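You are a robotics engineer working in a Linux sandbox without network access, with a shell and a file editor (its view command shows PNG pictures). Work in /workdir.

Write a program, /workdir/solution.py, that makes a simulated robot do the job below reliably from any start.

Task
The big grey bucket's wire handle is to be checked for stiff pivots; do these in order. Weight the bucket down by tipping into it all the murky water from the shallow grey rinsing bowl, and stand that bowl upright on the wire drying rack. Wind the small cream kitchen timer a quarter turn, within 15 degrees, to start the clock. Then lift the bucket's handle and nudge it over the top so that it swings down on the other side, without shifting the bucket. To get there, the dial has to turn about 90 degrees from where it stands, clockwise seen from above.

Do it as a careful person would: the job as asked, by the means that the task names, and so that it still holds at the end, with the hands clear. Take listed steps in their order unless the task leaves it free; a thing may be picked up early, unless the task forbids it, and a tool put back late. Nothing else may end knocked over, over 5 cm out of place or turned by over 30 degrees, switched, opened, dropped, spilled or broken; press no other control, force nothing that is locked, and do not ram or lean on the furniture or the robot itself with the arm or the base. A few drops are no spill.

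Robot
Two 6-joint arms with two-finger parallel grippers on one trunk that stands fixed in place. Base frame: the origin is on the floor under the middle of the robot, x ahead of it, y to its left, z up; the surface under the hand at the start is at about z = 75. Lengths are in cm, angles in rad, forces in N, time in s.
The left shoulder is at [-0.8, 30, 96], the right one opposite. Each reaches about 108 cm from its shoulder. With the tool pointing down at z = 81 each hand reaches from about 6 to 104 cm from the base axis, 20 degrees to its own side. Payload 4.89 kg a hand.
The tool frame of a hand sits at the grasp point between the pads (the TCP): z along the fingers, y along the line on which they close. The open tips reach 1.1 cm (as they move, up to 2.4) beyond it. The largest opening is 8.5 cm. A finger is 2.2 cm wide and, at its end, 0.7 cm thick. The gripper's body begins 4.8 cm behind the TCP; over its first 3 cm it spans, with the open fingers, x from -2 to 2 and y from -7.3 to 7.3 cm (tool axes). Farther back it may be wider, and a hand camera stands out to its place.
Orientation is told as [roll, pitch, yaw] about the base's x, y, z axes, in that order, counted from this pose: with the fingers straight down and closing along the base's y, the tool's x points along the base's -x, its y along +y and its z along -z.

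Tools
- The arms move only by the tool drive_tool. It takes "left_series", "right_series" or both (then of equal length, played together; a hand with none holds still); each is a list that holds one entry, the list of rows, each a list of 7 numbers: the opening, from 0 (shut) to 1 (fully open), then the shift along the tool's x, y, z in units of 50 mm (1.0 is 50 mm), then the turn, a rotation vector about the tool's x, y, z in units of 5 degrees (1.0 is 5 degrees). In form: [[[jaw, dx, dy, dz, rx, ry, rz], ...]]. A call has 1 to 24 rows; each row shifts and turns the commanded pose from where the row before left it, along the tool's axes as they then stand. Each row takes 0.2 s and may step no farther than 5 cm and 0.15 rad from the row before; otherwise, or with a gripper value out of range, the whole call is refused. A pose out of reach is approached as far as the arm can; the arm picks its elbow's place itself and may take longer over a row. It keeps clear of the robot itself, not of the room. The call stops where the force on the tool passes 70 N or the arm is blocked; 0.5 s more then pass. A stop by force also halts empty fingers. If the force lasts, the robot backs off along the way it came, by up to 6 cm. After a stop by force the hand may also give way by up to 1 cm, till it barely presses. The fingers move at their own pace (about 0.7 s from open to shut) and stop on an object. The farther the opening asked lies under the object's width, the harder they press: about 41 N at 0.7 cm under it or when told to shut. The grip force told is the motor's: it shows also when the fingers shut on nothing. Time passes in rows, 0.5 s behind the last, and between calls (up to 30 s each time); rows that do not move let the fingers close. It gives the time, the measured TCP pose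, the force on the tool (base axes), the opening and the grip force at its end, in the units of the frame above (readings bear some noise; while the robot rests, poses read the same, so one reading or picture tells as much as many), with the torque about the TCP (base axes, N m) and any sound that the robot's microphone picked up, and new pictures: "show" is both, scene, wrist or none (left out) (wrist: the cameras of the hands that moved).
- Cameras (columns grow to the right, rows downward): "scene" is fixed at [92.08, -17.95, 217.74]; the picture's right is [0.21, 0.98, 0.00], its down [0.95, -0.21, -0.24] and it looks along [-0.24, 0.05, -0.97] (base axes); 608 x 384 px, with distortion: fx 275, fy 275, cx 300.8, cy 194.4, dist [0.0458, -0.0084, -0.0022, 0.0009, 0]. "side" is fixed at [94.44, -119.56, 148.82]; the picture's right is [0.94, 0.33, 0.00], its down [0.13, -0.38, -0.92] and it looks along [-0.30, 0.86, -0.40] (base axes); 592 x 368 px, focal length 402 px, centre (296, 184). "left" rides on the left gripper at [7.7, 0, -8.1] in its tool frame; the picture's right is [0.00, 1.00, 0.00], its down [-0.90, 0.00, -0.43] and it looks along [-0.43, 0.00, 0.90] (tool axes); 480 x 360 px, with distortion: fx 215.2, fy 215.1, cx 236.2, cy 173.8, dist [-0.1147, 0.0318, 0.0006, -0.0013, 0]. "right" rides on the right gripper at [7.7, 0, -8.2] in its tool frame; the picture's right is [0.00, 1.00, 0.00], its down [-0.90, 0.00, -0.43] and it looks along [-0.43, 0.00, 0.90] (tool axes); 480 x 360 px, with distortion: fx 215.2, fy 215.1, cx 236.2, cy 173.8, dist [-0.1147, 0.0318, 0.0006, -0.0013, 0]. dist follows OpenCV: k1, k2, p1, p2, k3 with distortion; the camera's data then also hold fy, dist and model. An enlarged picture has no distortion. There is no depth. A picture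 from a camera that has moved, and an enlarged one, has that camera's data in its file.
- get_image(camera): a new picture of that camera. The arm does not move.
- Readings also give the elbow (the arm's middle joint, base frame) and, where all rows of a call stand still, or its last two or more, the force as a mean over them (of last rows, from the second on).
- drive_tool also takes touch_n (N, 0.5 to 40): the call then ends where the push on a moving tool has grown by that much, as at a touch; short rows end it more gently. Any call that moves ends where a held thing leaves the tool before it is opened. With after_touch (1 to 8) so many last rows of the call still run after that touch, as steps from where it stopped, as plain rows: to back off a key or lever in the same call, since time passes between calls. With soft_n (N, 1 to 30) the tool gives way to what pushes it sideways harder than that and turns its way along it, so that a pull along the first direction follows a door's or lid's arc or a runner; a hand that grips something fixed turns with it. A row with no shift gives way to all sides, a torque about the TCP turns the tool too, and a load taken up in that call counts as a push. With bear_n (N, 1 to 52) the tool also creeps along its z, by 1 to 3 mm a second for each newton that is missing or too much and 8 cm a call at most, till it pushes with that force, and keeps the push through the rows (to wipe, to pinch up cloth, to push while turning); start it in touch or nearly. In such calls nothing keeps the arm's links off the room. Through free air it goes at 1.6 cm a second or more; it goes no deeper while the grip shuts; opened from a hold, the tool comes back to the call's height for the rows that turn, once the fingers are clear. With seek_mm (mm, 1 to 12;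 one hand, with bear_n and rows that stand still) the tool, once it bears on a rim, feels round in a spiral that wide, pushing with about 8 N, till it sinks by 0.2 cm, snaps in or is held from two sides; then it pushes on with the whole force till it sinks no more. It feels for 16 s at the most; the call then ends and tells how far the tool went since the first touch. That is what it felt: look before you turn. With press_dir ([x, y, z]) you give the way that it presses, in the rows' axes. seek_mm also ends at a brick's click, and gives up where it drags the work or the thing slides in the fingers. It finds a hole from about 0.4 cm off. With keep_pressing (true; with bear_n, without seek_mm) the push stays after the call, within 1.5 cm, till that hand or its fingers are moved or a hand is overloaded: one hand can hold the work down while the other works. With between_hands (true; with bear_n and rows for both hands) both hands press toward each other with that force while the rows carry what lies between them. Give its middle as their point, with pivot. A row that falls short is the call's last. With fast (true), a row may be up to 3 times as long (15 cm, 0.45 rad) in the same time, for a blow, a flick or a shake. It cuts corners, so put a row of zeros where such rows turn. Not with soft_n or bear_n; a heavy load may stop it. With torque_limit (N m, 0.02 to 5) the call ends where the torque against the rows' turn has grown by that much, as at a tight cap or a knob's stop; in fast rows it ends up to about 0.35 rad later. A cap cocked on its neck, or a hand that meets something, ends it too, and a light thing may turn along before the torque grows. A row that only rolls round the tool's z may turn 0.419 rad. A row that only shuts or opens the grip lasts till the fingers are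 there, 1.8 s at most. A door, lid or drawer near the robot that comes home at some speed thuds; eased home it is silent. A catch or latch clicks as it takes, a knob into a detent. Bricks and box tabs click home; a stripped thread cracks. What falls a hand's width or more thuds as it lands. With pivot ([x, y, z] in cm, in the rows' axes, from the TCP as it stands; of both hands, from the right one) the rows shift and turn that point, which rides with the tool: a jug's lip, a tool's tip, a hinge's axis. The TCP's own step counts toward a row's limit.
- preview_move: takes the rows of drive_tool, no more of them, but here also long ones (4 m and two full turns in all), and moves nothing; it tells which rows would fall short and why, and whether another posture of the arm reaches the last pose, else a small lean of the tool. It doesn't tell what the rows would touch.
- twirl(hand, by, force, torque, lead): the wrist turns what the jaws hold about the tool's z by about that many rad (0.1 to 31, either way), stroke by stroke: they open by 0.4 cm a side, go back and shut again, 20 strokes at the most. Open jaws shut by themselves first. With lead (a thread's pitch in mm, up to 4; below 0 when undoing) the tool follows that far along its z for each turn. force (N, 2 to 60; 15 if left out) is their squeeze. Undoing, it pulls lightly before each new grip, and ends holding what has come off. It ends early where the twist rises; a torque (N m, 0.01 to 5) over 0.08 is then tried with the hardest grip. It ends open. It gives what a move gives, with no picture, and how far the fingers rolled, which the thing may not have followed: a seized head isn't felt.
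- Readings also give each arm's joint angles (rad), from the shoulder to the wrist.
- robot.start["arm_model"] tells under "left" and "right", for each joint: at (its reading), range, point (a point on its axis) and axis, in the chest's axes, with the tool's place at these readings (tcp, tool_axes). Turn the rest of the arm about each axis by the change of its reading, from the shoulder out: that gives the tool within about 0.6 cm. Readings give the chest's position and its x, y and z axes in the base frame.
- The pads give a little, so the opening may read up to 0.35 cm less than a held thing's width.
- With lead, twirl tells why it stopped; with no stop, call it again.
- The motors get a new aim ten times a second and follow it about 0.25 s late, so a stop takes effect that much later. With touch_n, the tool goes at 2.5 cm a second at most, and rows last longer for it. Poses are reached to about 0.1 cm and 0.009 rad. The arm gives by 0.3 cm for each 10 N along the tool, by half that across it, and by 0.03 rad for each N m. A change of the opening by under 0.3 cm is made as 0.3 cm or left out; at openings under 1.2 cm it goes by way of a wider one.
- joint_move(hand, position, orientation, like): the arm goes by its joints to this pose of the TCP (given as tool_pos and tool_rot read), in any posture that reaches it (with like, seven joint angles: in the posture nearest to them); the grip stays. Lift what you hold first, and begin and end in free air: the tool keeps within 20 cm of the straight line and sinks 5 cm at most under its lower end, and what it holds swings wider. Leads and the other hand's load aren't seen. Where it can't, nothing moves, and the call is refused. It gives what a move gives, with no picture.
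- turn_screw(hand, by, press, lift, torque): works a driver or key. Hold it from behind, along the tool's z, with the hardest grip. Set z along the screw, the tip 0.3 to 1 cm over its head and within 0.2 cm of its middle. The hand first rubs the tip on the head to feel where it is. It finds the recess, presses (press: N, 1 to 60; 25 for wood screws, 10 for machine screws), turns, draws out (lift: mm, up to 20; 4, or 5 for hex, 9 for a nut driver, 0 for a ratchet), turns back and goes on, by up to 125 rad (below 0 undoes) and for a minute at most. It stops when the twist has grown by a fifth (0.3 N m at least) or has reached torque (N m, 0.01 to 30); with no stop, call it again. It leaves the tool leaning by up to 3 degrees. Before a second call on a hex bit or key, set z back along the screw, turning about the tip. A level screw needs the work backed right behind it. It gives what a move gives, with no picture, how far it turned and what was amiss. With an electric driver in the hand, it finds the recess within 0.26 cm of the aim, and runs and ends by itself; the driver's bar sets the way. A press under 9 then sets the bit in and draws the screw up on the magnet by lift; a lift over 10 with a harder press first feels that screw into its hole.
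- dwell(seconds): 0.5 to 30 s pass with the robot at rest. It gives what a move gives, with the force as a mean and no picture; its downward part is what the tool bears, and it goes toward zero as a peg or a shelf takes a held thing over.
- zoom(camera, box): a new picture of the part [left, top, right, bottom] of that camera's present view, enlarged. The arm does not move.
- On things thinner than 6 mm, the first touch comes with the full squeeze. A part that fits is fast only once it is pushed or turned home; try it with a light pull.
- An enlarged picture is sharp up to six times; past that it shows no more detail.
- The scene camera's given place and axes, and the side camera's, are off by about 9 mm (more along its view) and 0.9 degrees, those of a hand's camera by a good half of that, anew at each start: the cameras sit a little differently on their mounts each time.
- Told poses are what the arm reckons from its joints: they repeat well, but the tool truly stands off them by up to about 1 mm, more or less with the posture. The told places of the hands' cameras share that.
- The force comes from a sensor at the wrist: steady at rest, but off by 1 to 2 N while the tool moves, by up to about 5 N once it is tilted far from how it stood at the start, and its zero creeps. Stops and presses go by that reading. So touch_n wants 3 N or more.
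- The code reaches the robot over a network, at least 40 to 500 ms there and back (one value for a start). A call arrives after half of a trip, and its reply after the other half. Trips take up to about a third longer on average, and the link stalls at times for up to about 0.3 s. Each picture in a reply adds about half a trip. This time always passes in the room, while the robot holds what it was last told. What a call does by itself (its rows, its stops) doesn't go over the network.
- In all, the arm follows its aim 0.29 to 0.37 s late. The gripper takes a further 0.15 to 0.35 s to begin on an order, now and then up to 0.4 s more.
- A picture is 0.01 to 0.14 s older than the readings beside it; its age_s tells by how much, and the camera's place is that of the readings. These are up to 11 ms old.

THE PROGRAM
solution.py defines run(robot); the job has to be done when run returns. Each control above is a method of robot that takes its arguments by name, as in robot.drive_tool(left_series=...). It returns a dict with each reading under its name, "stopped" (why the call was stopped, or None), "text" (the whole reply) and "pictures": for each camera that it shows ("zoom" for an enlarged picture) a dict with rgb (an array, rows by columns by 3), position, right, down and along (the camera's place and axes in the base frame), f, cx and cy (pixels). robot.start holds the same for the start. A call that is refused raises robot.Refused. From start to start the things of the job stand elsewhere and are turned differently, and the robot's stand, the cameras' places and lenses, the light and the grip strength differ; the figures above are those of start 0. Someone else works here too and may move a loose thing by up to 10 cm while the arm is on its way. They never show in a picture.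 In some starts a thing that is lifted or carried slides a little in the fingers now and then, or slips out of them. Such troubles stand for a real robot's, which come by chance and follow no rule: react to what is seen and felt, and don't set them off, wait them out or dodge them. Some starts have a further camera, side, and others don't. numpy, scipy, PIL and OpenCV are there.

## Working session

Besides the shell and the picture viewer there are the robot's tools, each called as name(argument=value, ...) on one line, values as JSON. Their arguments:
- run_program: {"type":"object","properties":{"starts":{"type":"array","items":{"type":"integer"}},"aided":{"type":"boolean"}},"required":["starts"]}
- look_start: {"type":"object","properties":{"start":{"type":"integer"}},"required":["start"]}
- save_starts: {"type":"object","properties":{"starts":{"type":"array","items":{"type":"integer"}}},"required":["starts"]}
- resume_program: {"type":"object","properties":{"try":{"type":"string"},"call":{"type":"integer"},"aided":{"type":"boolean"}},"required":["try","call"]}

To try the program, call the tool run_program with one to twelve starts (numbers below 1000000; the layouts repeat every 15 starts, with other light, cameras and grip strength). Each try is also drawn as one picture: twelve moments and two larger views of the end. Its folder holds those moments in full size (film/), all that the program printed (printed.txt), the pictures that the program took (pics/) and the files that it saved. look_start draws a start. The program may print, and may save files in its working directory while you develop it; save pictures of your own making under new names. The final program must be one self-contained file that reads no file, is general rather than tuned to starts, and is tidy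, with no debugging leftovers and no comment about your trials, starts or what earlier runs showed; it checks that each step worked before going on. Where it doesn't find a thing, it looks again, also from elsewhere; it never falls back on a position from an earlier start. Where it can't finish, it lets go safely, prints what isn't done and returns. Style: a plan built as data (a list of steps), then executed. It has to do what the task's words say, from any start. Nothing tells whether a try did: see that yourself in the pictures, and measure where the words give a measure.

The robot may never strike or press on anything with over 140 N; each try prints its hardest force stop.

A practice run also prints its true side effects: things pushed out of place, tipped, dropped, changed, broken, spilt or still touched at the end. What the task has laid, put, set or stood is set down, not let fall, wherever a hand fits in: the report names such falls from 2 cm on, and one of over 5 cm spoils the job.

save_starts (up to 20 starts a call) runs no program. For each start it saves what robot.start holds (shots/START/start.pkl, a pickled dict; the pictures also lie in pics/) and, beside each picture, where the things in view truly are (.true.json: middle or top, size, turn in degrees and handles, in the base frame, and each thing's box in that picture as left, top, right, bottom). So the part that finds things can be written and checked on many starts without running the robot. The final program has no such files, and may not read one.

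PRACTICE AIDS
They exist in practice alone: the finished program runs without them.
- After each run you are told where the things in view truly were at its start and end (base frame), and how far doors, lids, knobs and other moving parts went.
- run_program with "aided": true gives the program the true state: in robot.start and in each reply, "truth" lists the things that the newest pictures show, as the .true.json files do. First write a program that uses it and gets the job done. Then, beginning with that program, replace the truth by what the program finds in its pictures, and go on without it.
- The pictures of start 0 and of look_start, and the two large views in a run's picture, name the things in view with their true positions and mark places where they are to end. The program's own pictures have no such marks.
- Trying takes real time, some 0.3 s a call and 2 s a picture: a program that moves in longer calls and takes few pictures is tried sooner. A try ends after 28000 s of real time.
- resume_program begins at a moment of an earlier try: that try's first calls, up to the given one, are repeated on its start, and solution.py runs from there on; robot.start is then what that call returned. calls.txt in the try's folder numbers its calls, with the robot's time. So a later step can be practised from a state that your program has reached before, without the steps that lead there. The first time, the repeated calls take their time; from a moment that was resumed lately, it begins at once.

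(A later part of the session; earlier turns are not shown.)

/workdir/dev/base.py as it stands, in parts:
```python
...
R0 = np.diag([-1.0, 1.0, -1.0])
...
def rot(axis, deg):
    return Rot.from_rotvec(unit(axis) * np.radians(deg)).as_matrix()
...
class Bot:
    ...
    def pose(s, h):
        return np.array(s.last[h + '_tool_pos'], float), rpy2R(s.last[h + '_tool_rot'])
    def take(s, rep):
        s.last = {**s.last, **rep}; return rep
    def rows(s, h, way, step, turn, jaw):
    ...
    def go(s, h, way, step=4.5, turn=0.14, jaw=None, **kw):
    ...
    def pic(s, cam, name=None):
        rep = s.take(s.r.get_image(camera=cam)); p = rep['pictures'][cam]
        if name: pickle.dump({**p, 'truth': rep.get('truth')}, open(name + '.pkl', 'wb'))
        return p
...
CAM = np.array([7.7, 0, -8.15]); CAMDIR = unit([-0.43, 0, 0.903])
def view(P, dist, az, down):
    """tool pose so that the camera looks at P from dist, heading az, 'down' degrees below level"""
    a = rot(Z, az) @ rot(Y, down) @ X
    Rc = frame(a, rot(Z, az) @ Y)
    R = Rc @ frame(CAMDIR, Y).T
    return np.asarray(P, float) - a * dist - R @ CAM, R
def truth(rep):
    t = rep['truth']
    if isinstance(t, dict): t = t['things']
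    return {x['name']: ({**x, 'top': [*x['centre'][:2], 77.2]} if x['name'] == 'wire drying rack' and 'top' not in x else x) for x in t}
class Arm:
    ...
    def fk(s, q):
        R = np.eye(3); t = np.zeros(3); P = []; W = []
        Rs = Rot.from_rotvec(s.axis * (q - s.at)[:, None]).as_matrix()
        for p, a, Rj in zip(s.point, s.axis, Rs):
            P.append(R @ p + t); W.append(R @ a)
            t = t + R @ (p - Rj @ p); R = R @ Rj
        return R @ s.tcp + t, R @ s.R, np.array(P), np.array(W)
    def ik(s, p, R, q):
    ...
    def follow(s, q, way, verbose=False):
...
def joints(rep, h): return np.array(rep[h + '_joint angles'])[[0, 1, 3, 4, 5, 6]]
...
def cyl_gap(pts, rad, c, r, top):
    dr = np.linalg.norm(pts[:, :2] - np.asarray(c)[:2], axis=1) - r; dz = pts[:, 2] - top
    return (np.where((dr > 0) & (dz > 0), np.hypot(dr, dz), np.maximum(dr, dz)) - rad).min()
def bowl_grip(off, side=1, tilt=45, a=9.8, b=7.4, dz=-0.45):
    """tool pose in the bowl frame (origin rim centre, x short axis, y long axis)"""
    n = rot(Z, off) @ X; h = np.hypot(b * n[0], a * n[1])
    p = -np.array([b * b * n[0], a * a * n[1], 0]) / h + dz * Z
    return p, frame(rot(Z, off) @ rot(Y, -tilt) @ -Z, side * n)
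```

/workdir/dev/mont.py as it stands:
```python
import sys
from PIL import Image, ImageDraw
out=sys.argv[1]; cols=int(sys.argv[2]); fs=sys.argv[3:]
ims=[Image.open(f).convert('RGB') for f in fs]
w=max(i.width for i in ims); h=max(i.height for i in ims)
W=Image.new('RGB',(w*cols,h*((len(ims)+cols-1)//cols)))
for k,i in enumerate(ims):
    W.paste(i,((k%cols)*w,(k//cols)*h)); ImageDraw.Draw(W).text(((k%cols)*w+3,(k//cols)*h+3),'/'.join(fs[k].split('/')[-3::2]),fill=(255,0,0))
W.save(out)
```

```bash
cd /workdir/dev; python k5.py; python - <<'E'
from base import *
st=pickle.load(open('/workdir/shots/0/start.pkl','rb'))
for h in ('left','right'):
    A=Arm(st,h); print(h, np.degrees(A.range).round().tolist()); print(A.point); print(A.axis)
print({k:(v if k not in('pictures','text','arm_model') else '..') for k,v in st.items()})
E
```

```text
25 -15 True True [   4.   66.   48.  138.   81. -109.] low 92.6 pot 4.3 bottle 17.1
25 0 True True [   1.   69.   41.  130.   74. -127.] low 93.3 pot 5.7 bottle 13.0
25 10 True True [  -1.   74.   31.  121.   71. -138.] low 93.9 pot 7.9 bottle 11.0
25 20 True False [  -3.   83.   10.  105.   68. -150.] low 94.7 pot 10.0 bottle 9.8
28 -15 True True [   4.   66.   51.  143.   80. -109.] low 91.6 pot 3.0 bottle 16.7
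28 0 True True [   0.   69.   44.  134.   72. -126.] low 92.3 pot 4.5 bottle 12.3
28 10 True True [  -2.   73.   34.  125.   68. -138.] low 93.0 pot 7.0 bottle 10.0
28 20 True True [  -3.   80.   17.  111.   65. -150.] low 93.9 pot 10.1 bottle 8.7
0 -40 elb 16 q5 30-115 q4 2-82 q6 -72-11 w2 [ 28.  23. 130.] | elb 59 q5 34-114 q4 18-91 q6 -75-13 w2 [ 20.  13. 130.]
-45 -40 elb 9 q5 36-115 q4 67-215 q6 5-43 w2 [ 35.  27. 130.] | elb 59 q5 29-115 q4 88-220 q6 5-41 w2 [ 27.  18. 130.]
-45 -20 elb 49 q5 12-114 q4 95-201 q6 -15-32 w2 [ 29.  22. 129.] | elb 76 q5 5-115 q4 104-183 q6 -16-8 w2 [ 21.  13. 129.]
-45 0 elb 64 q5 10-111 q4 24-114 q6 -115--34 w2 [ 25.  15. 127.] | elb 85 q5 16-112 q4 23-118 q6 -122--31 w2 [ 17.   6. 127.]
-45 20 elb 27 q5 27-104 q4 -4-126 q6 -127--56 w2 [ 23.   8. 126.] | elb 64 q5 33-105 q4 11-129 q6 -128--55 w2 [ 15.  -1. 126.]
-90 -20 elb 41 q5 91-114 q4 93-247 q6 -16-6 w2 [ 34.  23. 128.] | elb 72 q5 90-114 q4 104-257 q6 -15-6 w2 [ 27.  14. 128.]
-90 0 elb 62 q5 60-111 q4 111-250 q6 -36-14 w2 [ 30.  18. 127.] | elb 85 q5 55-111 q4 118-262 q6 -35-16 w2 [ 22.   9. 127.]
-90 20 elb 78 q5 31-104 q4 124-256 q6 -57-29 w2 [ 27.  12. 126.] | elb 98 q5 24-105 q4 128-272 q6 -56-38 w2 [ 19.   3. 126.]
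left [[-170.0, 170.0], [-95.0, 112.0], [2.0, 164.0], [-66.0, 273.0], [-170.0, 170.0], [-175.0, 175.0]]
[[  6.    42.02  96.01]
 [ -0.8   30.01  96.01]
 [  4.27  42.19 138.48]
 [ 35.41  24.57 154.5 ]
 [ 29.15  13.52 154.5 ]
 [ 37.86   8.59 144.5 ]]
[[ 0.    0.   -1.  ]
 [ 0.49  0.87  0.  ]
 [ 0.49  0.87  0.  ]
 [-0.49 -0.87  0.  ]
 [ 0.87 -0.49  0.  ]
 [-0.    0.    1.  ]]
right [[-170.0, 170.0], [-95.0, 112.0], [2.0, 164.0], [-66.0, 273.0], [-170.0, 170.0], [-175.0, 175.0]]
[[  6.   -41.98  96.01]
 [  6.72 -28.2   96.01]
 [ -7.87 -40.56 136.16]
 [ 25.96 -42.32 155.89]
 [ 26.62 -29.63 155.89]
 [ 36.61 -30.15 145.89]]
[[ 0.    0.    1.  ]
 [ 0.05  1.    0.  ]
 [ 0.05  1.    0.  ]
 [-0.05 -1.    0.  ]
 [-1.    0.05  0.  ]
 [-0.    0.   -1.  ]]
{'stopped': None, 'text': '..', 't': 0.0, 'left_tool_pos': [37.87, 8.56, 130.31], 'left_tool_rot': [0.0, 0.0, 0.0], 'left_contact_force': [0.0, 0.0, 0.0], 'left_moment': [0.0, 0.0, 0.0], 'left_grip_width': 8.53, 'left_grasp_force': 0.1, 'left_joint angles': [0.515, -0.037, 0.0, 1.187, 1.15, 1.571, 0.515], 'left_elbow': [4.3, 42.2, 138.5], 'right_tool_pos': [36.62, -30.18, 131.67], 'right_tool_rot': [0.0, 0.0, 0.0], 'right_contact_force': [0.0, 0.0, 0.0], 'right_moment': [0.0, 0.0, 0.0], 'right_grip_width': 8.53, 'right_grasp_force': 0.1, 'right_joint angles': [-0.052, -0.333, 0.0, 1.377, 1.044, 1.571, -0.052], 'right_elbow': [-7.9, -40.6, 136.18], 'chest position': [-0.0, 0.02, 96.01], 'chest axes': [[1.0, 0.0, 0.0], [0.0, 1.0, 0.0], [0.0, 0.0, 1.0]], 'pictures': '..', 'arm_model': '..'}
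```

```bash
cd /workdir/dev; cat > k6.py <<'E'
from base import *
st=pickle.load(open('/workdir/shots/0/start.pkl','rb'))
A=Arm(st,'right'); q0=joints(st,'right'); L=Arm(st,'left'); ql=joints(st,'left')
def grip(off,side,tilt=25):
    g,G=bowl_grip(off,side,tilt); return g+2.1*G[:,2],G
g,G=grip(0,-1)
HAND=np.array([[x,y,z] for x in (5,11) for y in (-3,3) for z in (-6,-11)]+[[x,y,z] for x in (-2,2) for y in (-7,7) for z in (-4.8,-8)]+[[x,y,z] for x in (-7,4) for y in (-4,4) for z in (-8,-24)])
def tool(c,H): return np.array(c)+H@g, H@G
def pour(bk,h,phi,t):
    d=rot(Z,phi)@X; ax=np.cross(Z,d); H=rot(Z,h)@rot(ax,t)
    Lp=np.array([8.5**2*d[0],10.9**2*d[1],0])/np.hypot(8.5*d[0],10.9*d[1]); low=min(0,(H@(-3.2*d-6.4*Z))[2])
    return tool(np.array([bk[0],bk[1],103.5-low])-H@Lp,H)
for phi,h in ((-90,0),(-60,0),(-45,0),(-70,-10)):
  bk=(47,15)
  q=A.follow(q0,[tool([80,-20,105],rot(Z,40))]); q=A.follow(q,[pour(bk,h,phi,0)])
  for t in range(0,121,15):
    p,R=pour(bk,h,phi,t); q,ok=A.ik(p,R,q); P=A.fk(q)[2]; Hd=p+HAND@R.T
    print(phi,h,t,ok,np.degrees(q).round(),'tcp',p.round(),'w1',P[3].round(),'w2',P[4].round(),'hand gap %.1f'%cyl_gap(Hd,0,np.array(bk),13.8,101.5))
for p,yaw in (((22,85,120),85),((-5,80,130),110),((-20,72,135),140),((25,70,135),60)):
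    q=L.follow(ql,[(np.array([40,50,128.]),rot(Z,40)@R0),(np.array(p,float),rot(Z,yaw)@R0)]); print(p,np.degrees(q).round(),L.fk(q)[2].round().tolist())
E
python k6.py; python mont.py ../pics/a.png 3 ../runs/007_start2/film/0{3,4,5,6}*.png 2>/dev/null; ls ../runs/007_start2/film
```

```text
-90 0 0 True [ 60.  32.  66. 111. 111. -33.] tcp [ 40.  26. 108.] w1 [ 36.  11. 127.] w2 [ 25.  18. 127.] hand gap 8.2
-90 0 15 True [ 57.  25.  77. 128. 103. -32.] tcp [ 40.  26. 109.] w1 [ 36.   6. 126.] w2 [ 25.  13. 126.] hand gap 9.1
-90 0 30 True [ 54.  21.  87. 146.  94. -31.] tcp [ 40.  26. 111.] w1 [ 36.   1. 124.] w2 [ 26.   8. 124.] hand gap 7.5
-90 0 45 True [ 51.  18.  98. 165.  85. -27.] tcp [ 40.  24. 112.] w1 [ 36.  -4. 120.] w2 [ 26.   4. 120.] hand gap 5.5
-90 0 60 True [ 47.  18. 107. 187.  77. -21.] tcp [ 40.  22. 112.] w1 [ 36.  -9. 114.] w2 [ 27.   0. 114.] hand gap 3.3
-90 0 75 True [ 43.  20. 113. 208.  69. -12.] tcp [ 40.  20. 113.] w1 [ 37. -12. 109.] w2 [ 28.  -3. 109.] hand gap 2.4
-90 0 90 True [ 40.  25. 116. 231.  65.  -0.] tcp [ 40.  17. 114.] w1 [ 38. -14. 104.] w2 [ 30.  -5. 104.] hand gap 1.9
-90 0 105 True [ 37.  31. 116. 253.  64.  13.] tcp [ 40.  14. 115.] w1 [ 40. -15.  99.] w2 [32. -5. 99.] hand gap -0.4
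-90 0 120 True [ 36.  39. 113. 272.  68.  26.] tcp [ 40.  12. 114.] w1 [ 42. -15.  94.] w2 [34. -5. 94.] hand gap -2.4
-60 0 0 True [ 62.  28.  70. 111. 112. -31.] tcp [ 37.  25. 108.] w1 [ 33.  10. 127.] w2 [ 22.  16. 127.] hand gap 9.7
-60 0 15 True [ 57.  23.  75. 119.  98. -31.] tcp [ 37.  25. 110.] w1 [ 35.   5. 129.] w2 [ 25.  12. 129.] hand gap 10.9
-60 0 30 True [ 52.  18.  82. 127.  84. -31.] tcp [ 37.  24. 112.] w1 [ 37.  -1. 129.] w2 [ 27.   7. 129.] hand gap 10.9
-60 0 45 True [ 46.  14.  90. 136.  68. -29.] tcp [ 38.  23. 114.] w1 [ 40.  -7. 128.] w2 [ 30.   2. 128.] hand gap 10.2
-60 0 60 True [ 39.  12.  98. 146.  52. -27.] tcp [ 39.  21. 115.] w1 [ 42. -13. 124.] w2 [ 34.  -3. 124.] hand gap 8.1
-60 0 75 True [ 32.  13. 104. 158.  36. -21.] tcp [ 41.  18. 116.] w1 [ 43. -18. 120.] w2 [ 37.  -7. 120.] hand gap 7.0
-60 0 90 True [ 25.  17. 108. 179.  21.  -6.] tcp [ 43.  15. 117.] w1 [ 46. -22. 114.] w2 [ 41. -11. 114.] hand gap 6.0
-60 0 105 True [ 21.  31. 100. 230.  12.  41.] tcp [ 44.  12. 117.] w1 [ 54. -23. 107.] w2 [ 49. -11. 107.] hand gap 4.7
-60 0 120 False [ 18.  40.  88. 273.  19.  95.] tcp [ 46.   9. 116.] w1 [ 61. -24. 105.] w2 [ 57. -11. 105.] hand gap 2.2
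-45 0 0 True [ 63.  26.  74. 112. 112. -30.] tcp [ 35.  24. 108.] w1 [ 32.   9. 127.] w2 [ 21.  15. 127.] hand gap 10.5
-45 0 15 True [ 58.  22.  75. 114.  97. -31.] tcp [ 35.  24. 110.] w1 [ 35.   5. 131.] w2 [ 24.  11. 131.] hand gap 12.1
-45 0 30 True [ 51.  18.  78. 115.  81. -32.] tcp [ 36.  23. 113.] w1 [ 38.  -1. 132.] w2 [ 28.   7. 132.] hand gap 12.8
-45 0 45 True [ 44.  16.  82. 117.  64. -34.] tcp [ 37.  22. 114.] w1 [ 41.  -6. 132.] w2 [ 33.   3. 132.] hand gap 11.9
-45 0 60 True [ 37.  14.  87. 117.  48. -37.] tcp [ 39.  20. 115.] w1 [ 45. -12. 130.] w2 [ 37.  -2. 130.] hand gap 10.2
-45 0 75 True [ 30.  14.  90. 113.  32. -43.] tcp [ 41.  18. 117.] w1 [ 48. -17. 128.] w2 [ 41.  -6. 128.] hand gap 9.4
-45 0 90 True [ 24.  15.  90.  98.  18. -56.] tcp [ 44.  15. 118.] w1 [ 50. -21. 126.] w2 [ 45. -10. 126.] hand gap 8.5
-45 0 105 True [  20.   24.   75.   31.    8. -111.] tcp [ 46.  12. 118.] w1 [ 58. -22. 129.] w2 [ 54. -10. 129.] hand gap 7.1
-45 0 120 False [  17.   44.   57.  -37.   15. -175.] tcp [ 49.  10. 117.] w1 [ 71. -21. 119.] w2 [ 67.  -9. 119.] hand gap 5.1
-70 -10 0 True [ 61.  35.  59. 103. 114. -21.] tcp [ 40.  27. 108.] w1 [ 36.  14. 128.] w2 [ 25.  20. 128.] hand gap 9.2
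-70 -10 15 True [ 58.  28.  69. 117. 103. -21.] tcp [ 40.  27. 110.] w1 [ 37.   8. 129.] w2 [ 26.  15. 129.] hand gap 10.2
-70 -10 30 True [ 54.  22.  80. 133.  92. -20.] tcp [ 40.  26. 112.] w1 [ 37.   2. 127.] w2 [ 27.  10. 127.] hand gap 9.7
-70 -10 45 True [ 49.  17.  91. 149.  80. -18.] tcp [ 40.  25. 113.] w1 [ 38.  -4. 125.] w2 [ 28.   5. 125.] hand gap 8.6
-70 -10 60 True [ 44.  15. 101. 167.  68. -12.] tcp [ 41.  23. 114.] w1 [ 39. -10. 120.] w2 [ 30.  -0. 120.] hand gap 6.7
-70 -10 75 True [ 38.  15. 109. 187.  56.  -4.] tcp [ 41.  20. 115.] w1 [ 40. -15. 115.] w2 [ 32.  -5. 115.] hand gap 5.5
-70 -10 90 True [ 33.  18. 114. 211.  47.  10.] tcp [ 42.  16. 116.] w1 [ 41. -19. 110.] w2 [ 35.  -8. 110.] hand gap 4.5
-70 -10 105 True [ 28.  26. 114. 238.  42.  30.] tcp [ 43.  13. 117.] w1 [ 44. -21. 104.] w2 [ 38. -10. 104.] hand gap 2.8
-70 -10 120 True [ 25.  34. 112. 264.  44.  52.] tcp [ 43.  10. 116.] w1 [ 47. -22.  99.] w2 [ 42. -10.  99.] hand gap 0.3
(22, 85, 120) [-87.  -7.  88.  81.  90.  -2.] [[6.0, 42.0, 96.0], [20.0, 41.0, 96.0], [6.0, 37.0, 138.0], [9.0, 76.0, 144.0], [21.0, 75.0, 144.0], [22.0, 85.0, 134.0]]
(-5, 80, 130) [-126.  -11.   76.   65.   90.  -16.] [[6.0, 42.0, 96.0], [17.0, 50.0, 96.0], [11.0, 36.0, 138.0], [-9.0, 64.0, 154.0], [1.0, 72.0, 154.0], [-5.0, 80.0, 144.0]]
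(-20, 72, 135) [-151.   -8.   65.   57.   90.  -11.] [[6.0, 42.0, 96.0], [13.0, 54.0, 96.0], [11.0, 40.0, 138.0], [-18.0, 56.0, 159.0], [-11.0, 67.0, 159.0], [-20.0, 72.0, 149.0]]
(25, 70, 135) [-79. -15.  71.  55.  90. -19.] [[6.0, 42.0, 96.0], [20.0, 39.0, 96.0], [5.0, 31.0, 137.0], [11.0, 63.0, 159.0], [23.0, 60.0, 159.0], [25.0, 70.0, 149.0]]
00_0s.png
01_6s.png
02_17s.png
03_34s.png
04_45s.png
05_60s.png
06_66s.png
07_80s.png
08_92s.png
09_103s.png
10_117s.png
11_118s.png
```

```bash
cd /workdir/dev; cat > e6.py <<'E'
def ease(n):
    s = np.linspace(0, 1, n + 1)[1:]
    return s * s * (3 - 2 * s)
import builtins
LOG = open('log.txt', 'w')
def print(*a): builtins.print(*a, file=LOG, flush=True)
def run(robot):
    b = Bot(robot); T = dict(truth(robot.start)); seen = {}
    def look(cam='right', tag=''):
        b.pic(cam); T.update(truth(b.last)); t = T['grey rinsing bowl']
        p, R = b.pose('right')
        print('@', b.last['t'], tag, 'bowl', t['centre'], t['yaw'], t['tilt'], 'hand', R.T @ (np.array(t['centre']) - p), b.last['right_grip_width'], 'bk', T['slop bucket']['centre'][:2], T['slop bucket']['yaw'], 'dial', T['dial']['centre'][:2], T['dial']['now'], 'rack', T['wire drying rack']['top'][:2], T['slop bucket handle']['now'])
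    def smooth(a, z, n):
        w = Rot.from_matrix(z[1] @ a[1].T).as_rotvec()
        return [(a[0] + (z[0] - a[0]) * s, Rot.from_rotvec(w * s).as_matrix() @ a[1]) for s in ease(n)]
    g, G = bowl_grip(5, -1, 25); g = g + 2.05 * G[:, 2]
    def tool(c, H): return np.array(c) + H @ g, H @ G
    b.go('left', [(np.array([40, 50, 130.]), rot(Z, 40) @ R0), (np.array([5, 92, 130.]), rot(Z, 100) @ R0)])
    look('scene', 'start')
    def grasp():
        t = T['grey rinsing bowl']; c = np.array(t['centre']); c[2] = 81.4
        return c, (t['yaw'] + 90 + 90) % 180 - 90
    c, h = grasp(); p, R = tool(c, rot(Z, h))
    b.go('right', [(np.array([55, -30, 120.]), rot(Z, -20) @ R0), (np.array([80, -30, 112.]), R), (p - 7 * R[:, 2] + 4 * Z, R)], jaw=0.55)
    look('right', 'pre')
    c, h = grasp(); p, R = tool(c, rot(Z, h))
    b.go('right', [(p - 5.5 * R[:, 2], R)], step=2)
    look('right', 'pre2')
    b.go('right', [(p, R)], step=1, touch_n=4)
    b.grip('right', 0); look('right', 'grip')
    H = rot(Z, h)
    b.go('right', [tool(c + 3 * Z, H)], step=0.6); look('right', 'lift')
    c1 = c + [-8, 0, 22]
    b.go('right', [tool(*x) for x in smooth((c + 3 * Z, H), (c1, H), 14)]); look('right', 'up')
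    if b.last['right_grip_width'] < 0.5: return
    bk = np.array(T['slop bucket']['centre'])
    def pour(t, h=-10, phi=-70):
        d = rot(Z, phi) @ X; H = rot(Z, h) @ rot(np.cross(Z, d), t)
        Lp = np.array([8.5**2 * d[0], 10.9**2 * d[1], 0]) / np.hypot(8.5 * d[0], 10.9 * d[1]); low = min(0, (H @ (-3.2 * d - 6.4 * Z))[2])
        return np.array([bk[0], bk[1], 103.5 - low + max(0, t - 85) * 0.08]) - H @ Lp, H
    c2 = np.array([72, -5, 111.]); H2 = rot(Z, 15)
    b.go('right', [tool(*x) for x in smooth((c1, H), (c2, H2), 16)]); look('right', 'carry')
    bk = np.array(T['slop bucket']['centre'])
    rep = robot.preview_move(right_series=[b.rows('right', [tool(*pour(t)) for t in (0, 20, 40, 60, 80, 105)] + [(np.array([5, 30, 120.]), R0)], 100, 3, 0)]); print({k: v for k, v in rep.items() if k not in ('truth',)})
    b.go('right', [tool(*x) for x in smooth((c2, H2), pour(0), 18)]); look('right', 'over')
    for t0, t1 in ((0, 20), (20, 40), (40, 60), (60, 85), (85, 105)):
        b.go('right', [tool(*pour(t)) for t in np.linspace(t0, t1, 11)[1:]]); look('right', 'pour %d' % t1)
    rep = b.take(robot.dwell(seconds=2))
    b.go('right', [tool(*pour(t)) for t in np.linspace(105, 0, 23)[1:]]); look('right', 'back')
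    rk = np.array(T['wire drying rack']['top'])
    c3 = np.array([52, -15, 113.])
    b.go('right', [tool(c3, rot(Z, -80)), tool(rk * [1, 1, 0] + [0, -5, 111], rot(Z, -130)), tool(rk + [0, -5, 26], rot(Z, -180)), tool(rk + [0, -4, 14], rot(Z, -180)), tool(rk + [0, 0, 10], rot(Z, -180))], step=3, turn=0.1); look('right', 'above rack')
    rk = np.array(T['wire drying rack']['top'])
    b.go('right', [tool(rk + [0, 0, 8], rot(Z, -180))], step=1)
    b.go('right', [tool(rk + [0, 0, 5.4], rot(Z, -180))], step=0.2, touch_n=3); look('right', 'down')
    b.grip('right', 0.55)
    p, R = b.pose('right')
    b.go('right', [(p - 6 * R[:, 2], R), (p - 7 * R[:, 2] + 12 * Z, R)], step=1.5); look('right', 'released')
    b.go('right', [(np.array([50, -35, 110.]), rot(Z, -110) @ R0), (np.array([45, -45, 110.]), R0)], jaw=1.0); look('right', 'clear')
    d = np.array(T['dial']['centre']); R = rot(Z, 45) @ R0
    b.go('right', [(d + [0, 0, 7], R)]); look('right', 'dial')
    d = np.array(T['dial']['centre']); d[2] = 80.6
    b.go('right', [(d + 4 * Z, R)], step=1.5); look('right', 'dial2')
    b.go('right', [(d + 25 * Z, R0)]); look('scene', 'end')
E
cat base.py e6.py > ../solution.py
```

```text
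(no output)
```

run_program(starts=[21,2,20], aided=true)

```text
start 21: the program ran to its end; ended at 89 s after 49 calls; force stops 0; side effects: none; picture: runs/009_start21/film.png
truly, at the start (base frame, cm): grey rinsing bowl middle [99.7, -22.0, 78.2], turned -50.0 degrees; slop bucket middle [43.7, 9.9, 88.2], turned 6.0 degrees; wire drying rack top [38.0, -23.0, 77.2], turned -90.0 degrees; dial middle [40.9, -54.1, 79.8], turned to 0.0 degrees (shut 0.0, open 355.0); slop bucket handle middle [45.1, -3.3, 98.8], turned to 93.0 degrees (shut 93.0, open -93.0)
truly, at the end (base frame, cm): grey rinsing bowl middle [38.2, -22.9, 80.4], turned 91.0 degrees; slop bucket middle [43.7, 9.9, 88.2], turned 6.0 degrees; wire drying rack top [38.0, -23.0, 77.2], turned -90.0 degrees; dial middle [40.9, -54.1, 79.8], turned to 0.0 degrees (shut 0.0, open 355.0); slop bucket handle middle [45.1, -3.3, 98.8], turned to 93.0 degrees (shut 93.0, open -93.0); kitchen timer middle [40.9, -54.1, 76.7], turned -75.0 degrees; blank cup middle [57.0, -63.0, 79.5], turned -90.0 degrees; leopard spotted pot middle [64.7, -33.7, 84.5], turned -90.0 degrees; lilac turntable middle [63.9, -35.4, 78.2], turned to -0.0 degrees (shut 0.0, open 360.0); banding wheel middle [63.9, -35.4, 76.1], turned -90.0 degrees; foam dabber middle [68.4, -54.6, 75.6], turned 16.0 degrees; wire drying rack middle [38.0, -23.0, 76.1], turned -90.0 degrees; lid middle [81.2, -65.2, 89.3], turned -100.0 degrees
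truly, parts that move: dial turns from 0 (shut) to 355 (open) degrees: 0 at the start, 0 to 0 on the way, 0 at the end; slop bucket handle turns from 93 (shut) to -93 (open) degrees: 93 at the start, 93 to 93 on the way, 93 at the end; lilac turntable turns from 0 (shut) to 360 (open) degrees: -0 at the start, -0 to -0 on the way, -0 at the end

start 2: the program ran to its end; ended at 100 s after 49 calls; force stops 0; side effects: none; picture: runs/009_start2/film.png
truly, at the start (base frame, cm): grey rinsing bowl middle [99.7, -17.0, 78.2], turned -50.0 degrees; slop bucket middle [47.0, 15.0, 88.2], turned 0.0 degrees; wire drying rack top [38.0, -18.0, 77.2], turned -90.0 degrees; dial middle [39.0, -46.4, 79.8], turned to 0.0 degrees (shut 0.0, open 355.0); slop bucket handle middle [47.0, 1.7, 98.8], turned to 93.0 degrees (shut 93.0, open -93.0)
truly, at the end (base frame, cm): grey rinsing bowl middle [38.2, -17.9, 80.4], turned 89.0 degrees; slop bucket middle [47.0, 15.0, 88.2], turned 0.0 degrees; wire drying rack top [38.0, -18.0, 77.2], turned -90.0 degrees; dial middle [39.0, -46.4, 79.8], turned to 0.0 degrees (shut 0.0, open 355.0); slop bucket handle middle [47.0, 1.7, 98.8], turned to 93.0 degrees (shut 93.0, open -93.0); kitchen timer middle [39.0, -46.4, 76.7], turned 32.0 degrees; blank cup middle [57.0, -58.0, 79.5], turned -90.0 degrees; leopard spotted pot middle [64.7, -28.7, 84.5], turned -90.0 degrees; lilac turntable middle [63.9, -30.4, 78.2], turned to -0.0 degrees (shut 0.0, open 360.0); wire drying rack middle [38.0, -18.0, 76.1], turned -90.0 degrees; banding wheel middle [63.9, -30.4, 76.1], turned -90.0 degrees; foam dabber middle [68.4, -49.6, 75.6], turned 16.0 degrees
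truly, parts that move: dial turns from 0 (shut) to 355 (open) degrees: 0 at the start, 0 to 0 on the way, 0 at the end; slop bucket handle turns from 93 (shut) to -93 (open) degrees: 93 at the start, 93 to 93 on the way, 93 at the end; lilac turntable turns from 0 (shut) to 360 (open) degrees: -0 at the start, -0 to -0 on the way, -0 at the end

start 20: the program ran to its end; ended at 94 s after 49 calls; force stops 0; side effects: none; picture: runs/009_start20/film.png
truly, at the start (base frame, cm): grey rinsing bowl middle [99.7, -22.0, 78.2], turned -50.0 degrees; slop bucket middle [47.0, 10.0, 88.2], turned 0.0 degrees; wire drying rack top [38.0, -23.0, 77.2], turned -90.0 degrees; dial middle [37.0, -40.3, 79.8], turned to 0.0 degrees (shut 0.0, open 355.0); slop bucket handle middle [47.0, -3.3, 98.8], turned to 93.0 degrees (shut 93.0, open -93.0)
truly, at the end (base frame, cm): grey rinsing bowl middle [37.9, -22.8, 80.4], turned 89.0 degrees; slop bucket middle [47.0, 10.0, 88.2], turned 0.0 degrees; wire drying rack top [38.0, -23.0, 77.2], turned -90.0 degrees; dial middle [37.0, -40.3, 79.8], turned to 0.0 degrees (shut 0.0, open 355.0); slop bucket handle middle [47.0, -3.3, 98.8], turned to 93.0 degrees (shut 93.0, open -93.0); kitchen timer middle [37.0, -40.3, 76.7], turned 3.0 degrees; wire drying rack middle [38.0, -23.0, 76.1], turned -90.0 degrees; leopard spotted pot middle [64.7, -33.7, 84.5], turned -90.0 degrees; lilac turntable middle [63.9, -35.4, 78.2], turned to -0.0 degrees (shut 0.0, open 360.0); banding wheel middle [63.9, -35.4, 76.1], turned -90.0 degrees; blank cup middle [57.0, -63.0, 79.5], turned -90.0 degrees
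truly, parts that move: dial turns from 0 (shut) to 355 (open) degrees: 0 at the start, 0 to 0 on the way, 0 at the end; slop bucket handle turns from 93 (shut) to -93 (open) degrees: 93 at the start, 93 to 93 on the way, 93 at the end; lilac turntable turns from 0 (shut) to 360 (open) degrees: -0 at the start, -0 to -0 on the way, -0 at the end; kitchen scale tare button slides from 0 (shut) to 2 (open) mm: -0 at the start, -0 to -0 on the way, -0 at the end
```

```bash
cd /workdir; for s in 21 20; do grep -e '^@' -e STOP -e '^{' runs/009_start$s/log.txt | cut -c1-900 | sed 's/bk .*//'; done
```

```text
@ 5.4 start bowl [99.7, -22.0, 78.2] -50.0 0 hand [-58.39   1.47  48.44] 8.52 
@ 13.3 pre bowl [99.7, -22.0, 78.2] -50.0 0 hand [-0.34 -3.88 14.2 ] 4.72 
@ 14.9 pre2 bowl [99.7, -22.0, 78.2] -50.0 0 hand [-0.63 -5.57  9.05] 4.72 
@ 20.6 grip bowl [99.7, -21.7, 78.3] -48.0 1 hand [-0.63 -5.84  3.48] 1.48 
@ 23.8 lift bowl [99.7, -21.8, 81.5] -48.0 1 hand [-0.68 -5.8   3.49] 1.48 
@ 27.7 up bowl [91.7, -21.8, 100.4] -49.0 1 hand [-0.6  -5.84  3.47] 1.48 
@ 31.9 carry bowl [72.0, -4.8, 107.9] -73.0 1 hand [-0.63 -5.76  3.49] 1.48 
{'stopped': None, 'text': 'every row is in reach', 'every row is in reach': '', 'pictures': {}}
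@ 36.6 over bowl [43.3, 20.8, 106.1] -98.0 3 hand [-0.5  -5.26  3.95] 1.44 
@ 39.7 pour 20 bowl [43.0, 21.2, 108.6] -100.0 20 hand [-0.51 -5.3   3.94] 1.44 
@ 42.7 pour 40 bowl [43.2, 20.5, 110.5] -103.0 40 hand [-0.47 -5.3   3.98] 1.44 
@ 45.7 pour 60 bowl [43.5, 18.4, 111.3] -113.0 60 hand [-0.44 -5.32  3.91] 1.44 
@ 48.8 pour 85 bowl [44.3, 14.6, 113.7] -153.0 85 hand [-0.46 -5.37  3.95] 1.44 
@ 51.8 pour 105 bowl [45.0, 10.8, 116.2] 155.0 105 hand [-0.39 -5.51  3.81] 1.44 
@ 59.9 back bowl [43.2, 20.7, 106.4] -99.0 3 hand [-0.53 -5.37  3.86] 1.44 
@ 69.4 above rack bowl [37.9, -22.9, 83.3] 91.0 4 hand [-0.39 -5.33  4.08] 1.44 
STOP stopped in row 6 (right hand): the force on the tool changed by as much as was asked; the commanded pose now lies on the row's line, as far along as the tool got
@ 72.7 down bowl [38.0, -23.0, 80.7] 91.0 4 hand [-0.45 -5.32  4.11] 1.44 
@ 78.0 released bowl [38.2, -22.9, 80.4] 91.0 0 hand [-0.5   0.09 22.09] 4.68 
@ 82.8 clear bowl [38.2, -22.9, 80.4] 91.0 0 hand [ 6.91 22.05 29.74] 8.52 
@ 85.0 dial bowl [38.2, -22.9, 80.4] 91.0 0 hand [-20.35  23.98   6.35] 8.52 
@ 86.4 dial2 bowl [38.2, -22.9, 80.4] 91.0 0 hand [-20.14  23.89   4.23] 8.52 
@ 88.6 end bowl [38.2, -22.9, 80.4] 91.0 0 hand [ 2.66 31.21 25.15] 8.52 
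@ 5.4 start bowl [99.7, -22.0, 78.2] -50.0 0 hand [-66.06  -2.65  54.16] 8.51 
@ 14.0 pre bowl [99.7, -22.0, 78.2] -50.0 0 hand [-0.3  -3.9  14.14] 4.71 
@ 15.8 pre2 bowl [99.7, -22.0, 78.2] -50.0 0 hand [-0.63 -5.49  9.11] 4.71 
@ 21.6 grip bowl [99.7, -22.0, 78.2] -50.0 0 hand [-0.45 -5.71  3.51] 1.44 
@ 24.1 lift bowl [99.7, -22.1, 79.9] -50.0 7 hand [-0.38 -4.93  4.69] 1.88 
@ 28.1 up bowl [91.8, -22.2, 98.9] -50.0 8 hand [-0.35 -4.99  4.76] 1.44 
@ 32.6 carry bowl [71.9, -5.1, 106.5] -74.0 8 hand [-0.37 -4.89  4.72] 1.44 
{'stopped': None, 'text': 'every row is in reach', 'every row is in reach': '', 'pictures': {}}
@ 37.9 over bowl [46.6, 20.8, 105.3] -100.0 7 hand [-0.4  -4.99  4.7 ] 1.44 
@ 41.4 pour 20 bowl [46.3, 21.5, 107.8] -100.0 21 hand [-0.38 -4.94  4.74] 1.44 
@ 44.6 pour 40 bowl [46.5, 20.7, 110.0] -104.0 39 hand [-0.33 -5.21  4.39] 1.52 
@ 47.9 pour 60 bowl [46.9, 18.9, 110.9] -114.0 59 hand [-0.32 -5.2   4.4 ] 1.52 
@ 51.3 pour 85 bowl [47.5, 15.3, 113.6] -150.0 85 hand [-0.36 -5.14  4.46] 1.52 
@ 54.6 pour 105 bowl [48.1, 11.6, 116.3] 161.0 104 hand [-0.31 -5.17  4.5 ] 1.52 
@ 63.0 back bowl [46.6, 20.5, 105.8] -100.0 6 hand [-0.33 -5.16  4.5 ] 1.52 
@ 72.7 above rack bowl [37.8, -22.9, 83.3] 90.0 5 hand [-0.35 -5.35  4.26] 1.52 
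STOP stopped in row 6 (right hand): the force on the tool changed by as much as was asked; the commanded pose now lies on the row's line, as far along as the tool got
@ 76.5 down bowl [37.9, -22.9, 80.8] 90.0 4 hand [-0.38 -5.44  4.16] 1.52 
@ 81.9 released bowl [37.9, -22.8, 80.4] 89.0 0 hand [-0.27 -0.18 22.39] 4.64 
@ 86.9 clear bowl [37.9, -22.8, 80.4] 89.0 0 hand [ 7.08 22.16 29.61] 8.51 
@ 89.5 dial bowl [37.9, -22.8, 80.4] 89.0 0 hand [-13.11  11.74   6.31] 8.51 
@ 91.2 dial2 bowl [37.9, -22.8, 80.4] 89.0 0 hand [-12.93  11.76   4.26] 8.51 
@ 93.6 end bowl [37.9, -22.8, 80.4] 89.0 0 hand [-0.8  17.58 25.21] 8.51 
```

View /workdir/runs/009_start21/film.png

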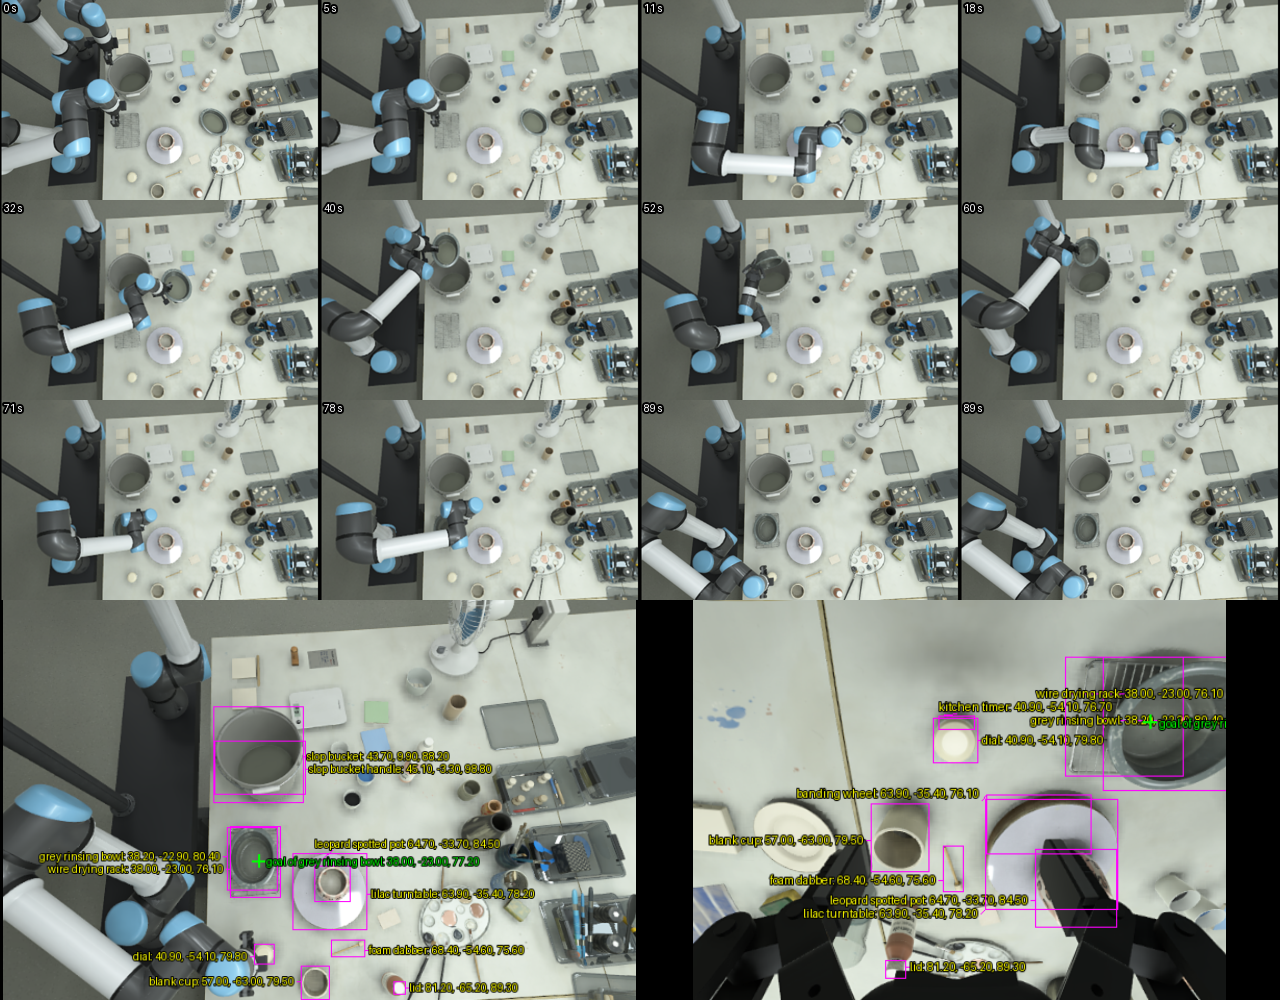

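```bash
cd /workdir; ls runs/009_start20/pics/*right.png | tr '\n' ' '; f=($(ls runs/009_start20/pics/*right.png)); python dev/mont.py pics/a.png 4 ${f[1]} ${f[2]} ${f[3]} ${f[5]} ${f[6]} ${f[7]} ${f[9]} ${f[12]} ${f[13]} ${f[14]} ${f[16]} ${f[18]}
```

```text
runs/009_start20/pics/000_right.png runs/009_start20/pics/007_right.png runs/009_start20/pics/009_right.png runs/009_start20/pics/013_right.png runs/009_start20/pics/015_right.png runs/009_start20/pics/018_right.png runs/009_start20/pics/021_right.png runs/009_start20/pics/025_right.png runs/009_start20/pics/027_right.png runs/009_start20/pics/030_right.png runs/009_start20/pics/032_right.png runs/009_start20/pics/035_right.png runs/009_start20/pics/037_right.png runs/009_start20/pics/042_right.png runs/009_start20/pics/046_right.png runs/009_start20/pics/050_right.png runs/009_start20/pics/054_right.png runs/009_start20/pics/057_right.png runs/009_start20/pics/059_right.png runs/009_start20/pics/061_right.png 
```

View /workdir/pics/a.png

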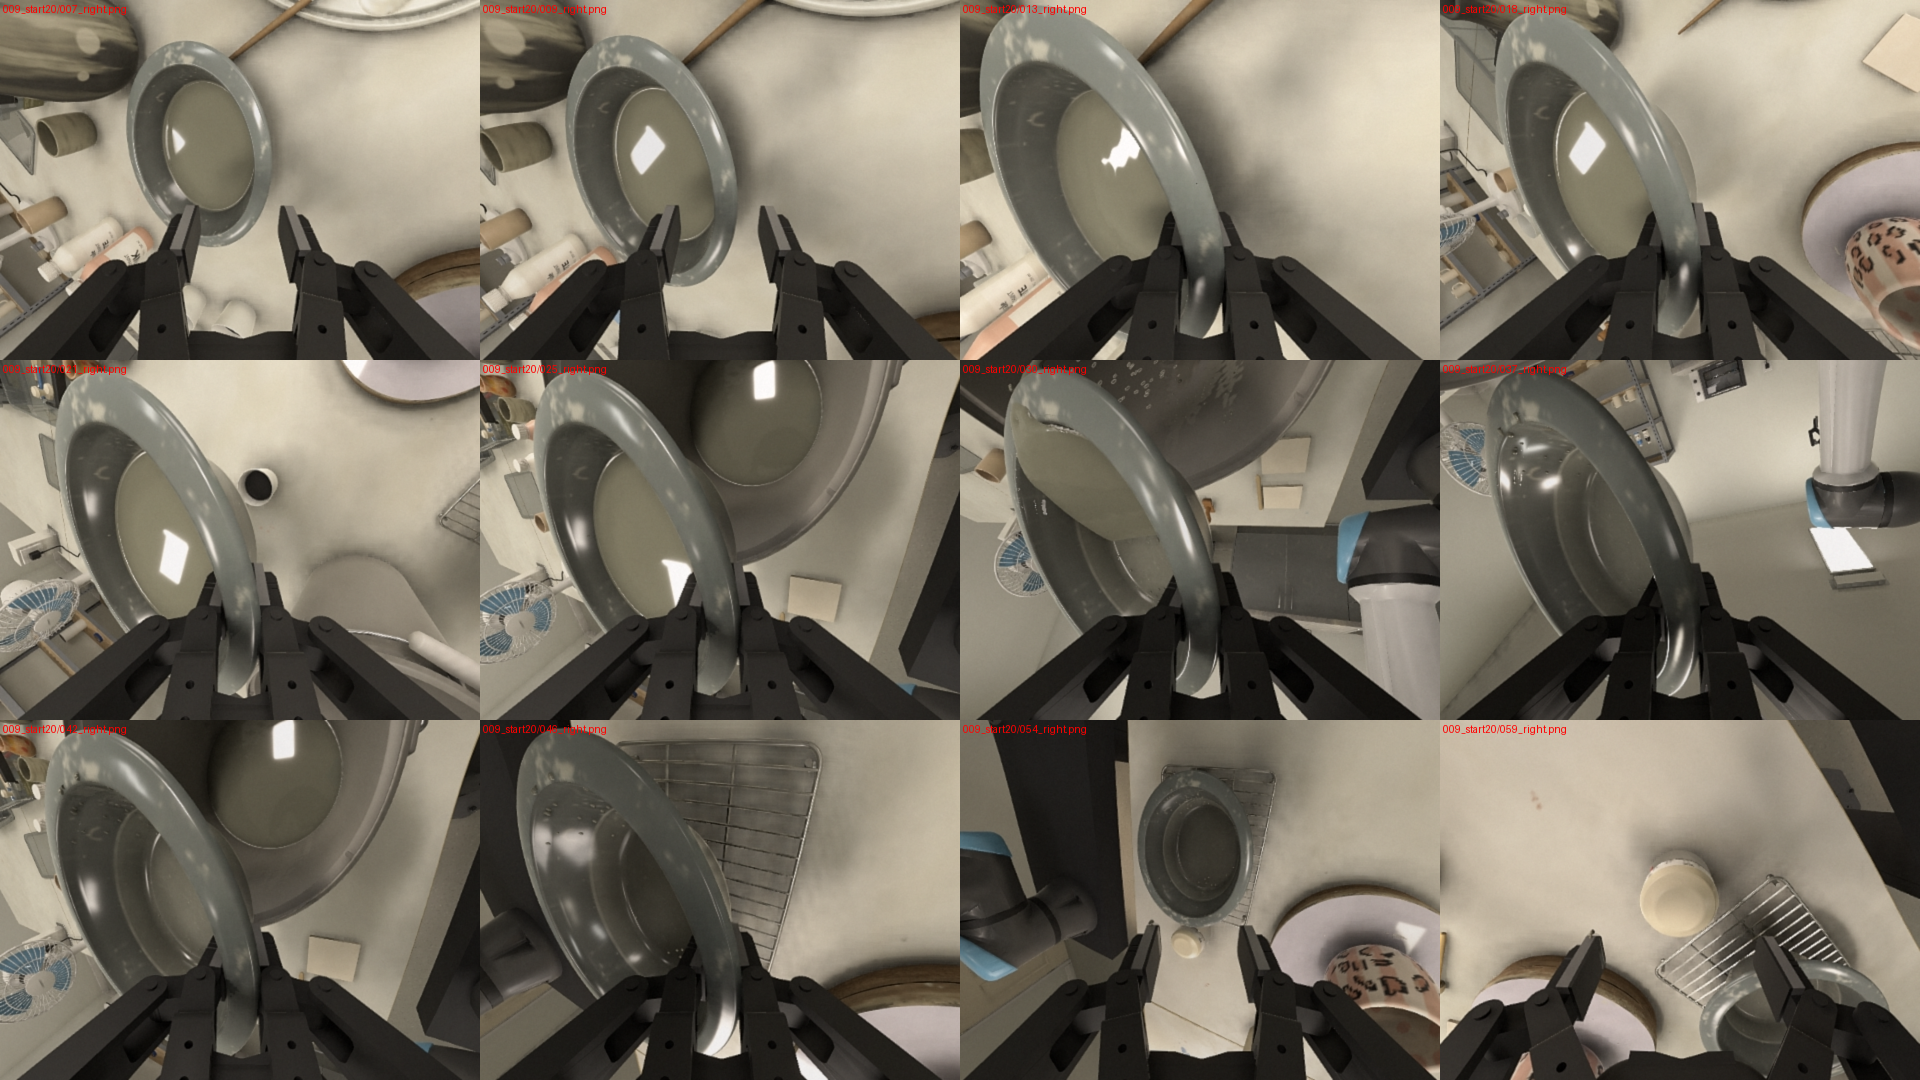

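```bash
cd /workdir/dev; cat > k7.py <<'E'
from base import *
st=pickle.load(open('/workdir/shots/0/start.pkl','rb'))
A=Arm(st,'right'); q=joints(st,'right')
V=[((48,-5,80),55,75,62),((55,-20,75),55,0,85),((45,-45,75),50,-75,65),((50,-20,75),55,-165,62),((85,-20,75),50,-60,65),((100,-20,75),45,0,60)]
for P,d,az,dn in V:
    p,R=view(P,d,az,dn); q=A.follow(q,[(p,R)]); q,ok=A.ik(p,R,q); print(P,ok,p.round(),(p+R@CAM).round(),np.degrees(q).round(),A.fk(q)[2][2:].round().tolist())
E
python k7.py
```

```text
(48, -5, 80) True [ 43. -22. 121.] [ 41. -30. 129.] [  8. -12.  92.  80.  88. -67.] [[-3.0, -43.0, 138.0], [35.0, -37.0, 145.0], [33.0, -25.0, 145.0], [43.0, -23.0, 135.0]]
(55, -20, 75) True [ 55. -20. 119.] [ 50. -20. 130.] [ 8. 16. 60. 57. 87.  8.] [[18.0, -40.0, 137.0], [56.0, -34.0, 146.0], [54.0, -21.0, 146.0], [60.0, -20.0, 133.0]]
(45, -45, 75) True [ 42. -32. 112.] [ 40. -25. 120.] [ -6. -20. 110.  89.  90.  69.] [[-9.0, -40.0, 136.0], [30.0, -44.0, 136.0], [32.0, -31.0, 136.0], [42.0, -32.0, 126.0]]
(50, -20, 75) False [ 67. -15. 116.] [ 75. -13. 124.] [ 12.  24.  57.  79.  90. 175.] [[23.0, -38.0, 135.0], [61.0, -30.0, 140.0], [58.0, -17.0, 140.0], [68.0, -15.0, 130.0]]
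(85, -20, 75) True [ 78.  -8. 112.] [ 74.  -2. 120.] [15. 47. 26. 73. 90. 75.] [[36.0, -33.0, 125.0], [72.0, -23.0, 136.0], [69.0, -11.0, 136.0], [78.0, -8.0, 126.0]]
(100, -20, 75) True [ 86. -20. 106.] [ 77. -20. 114.] [ 6. 47. 37. 88. 91.  6.] [[37.0, -38.0, 125.0], [75.0, -34.0, 130.0], [74.0, -21.0, 130.0], [85.0, -20.0, 121.0]]
```

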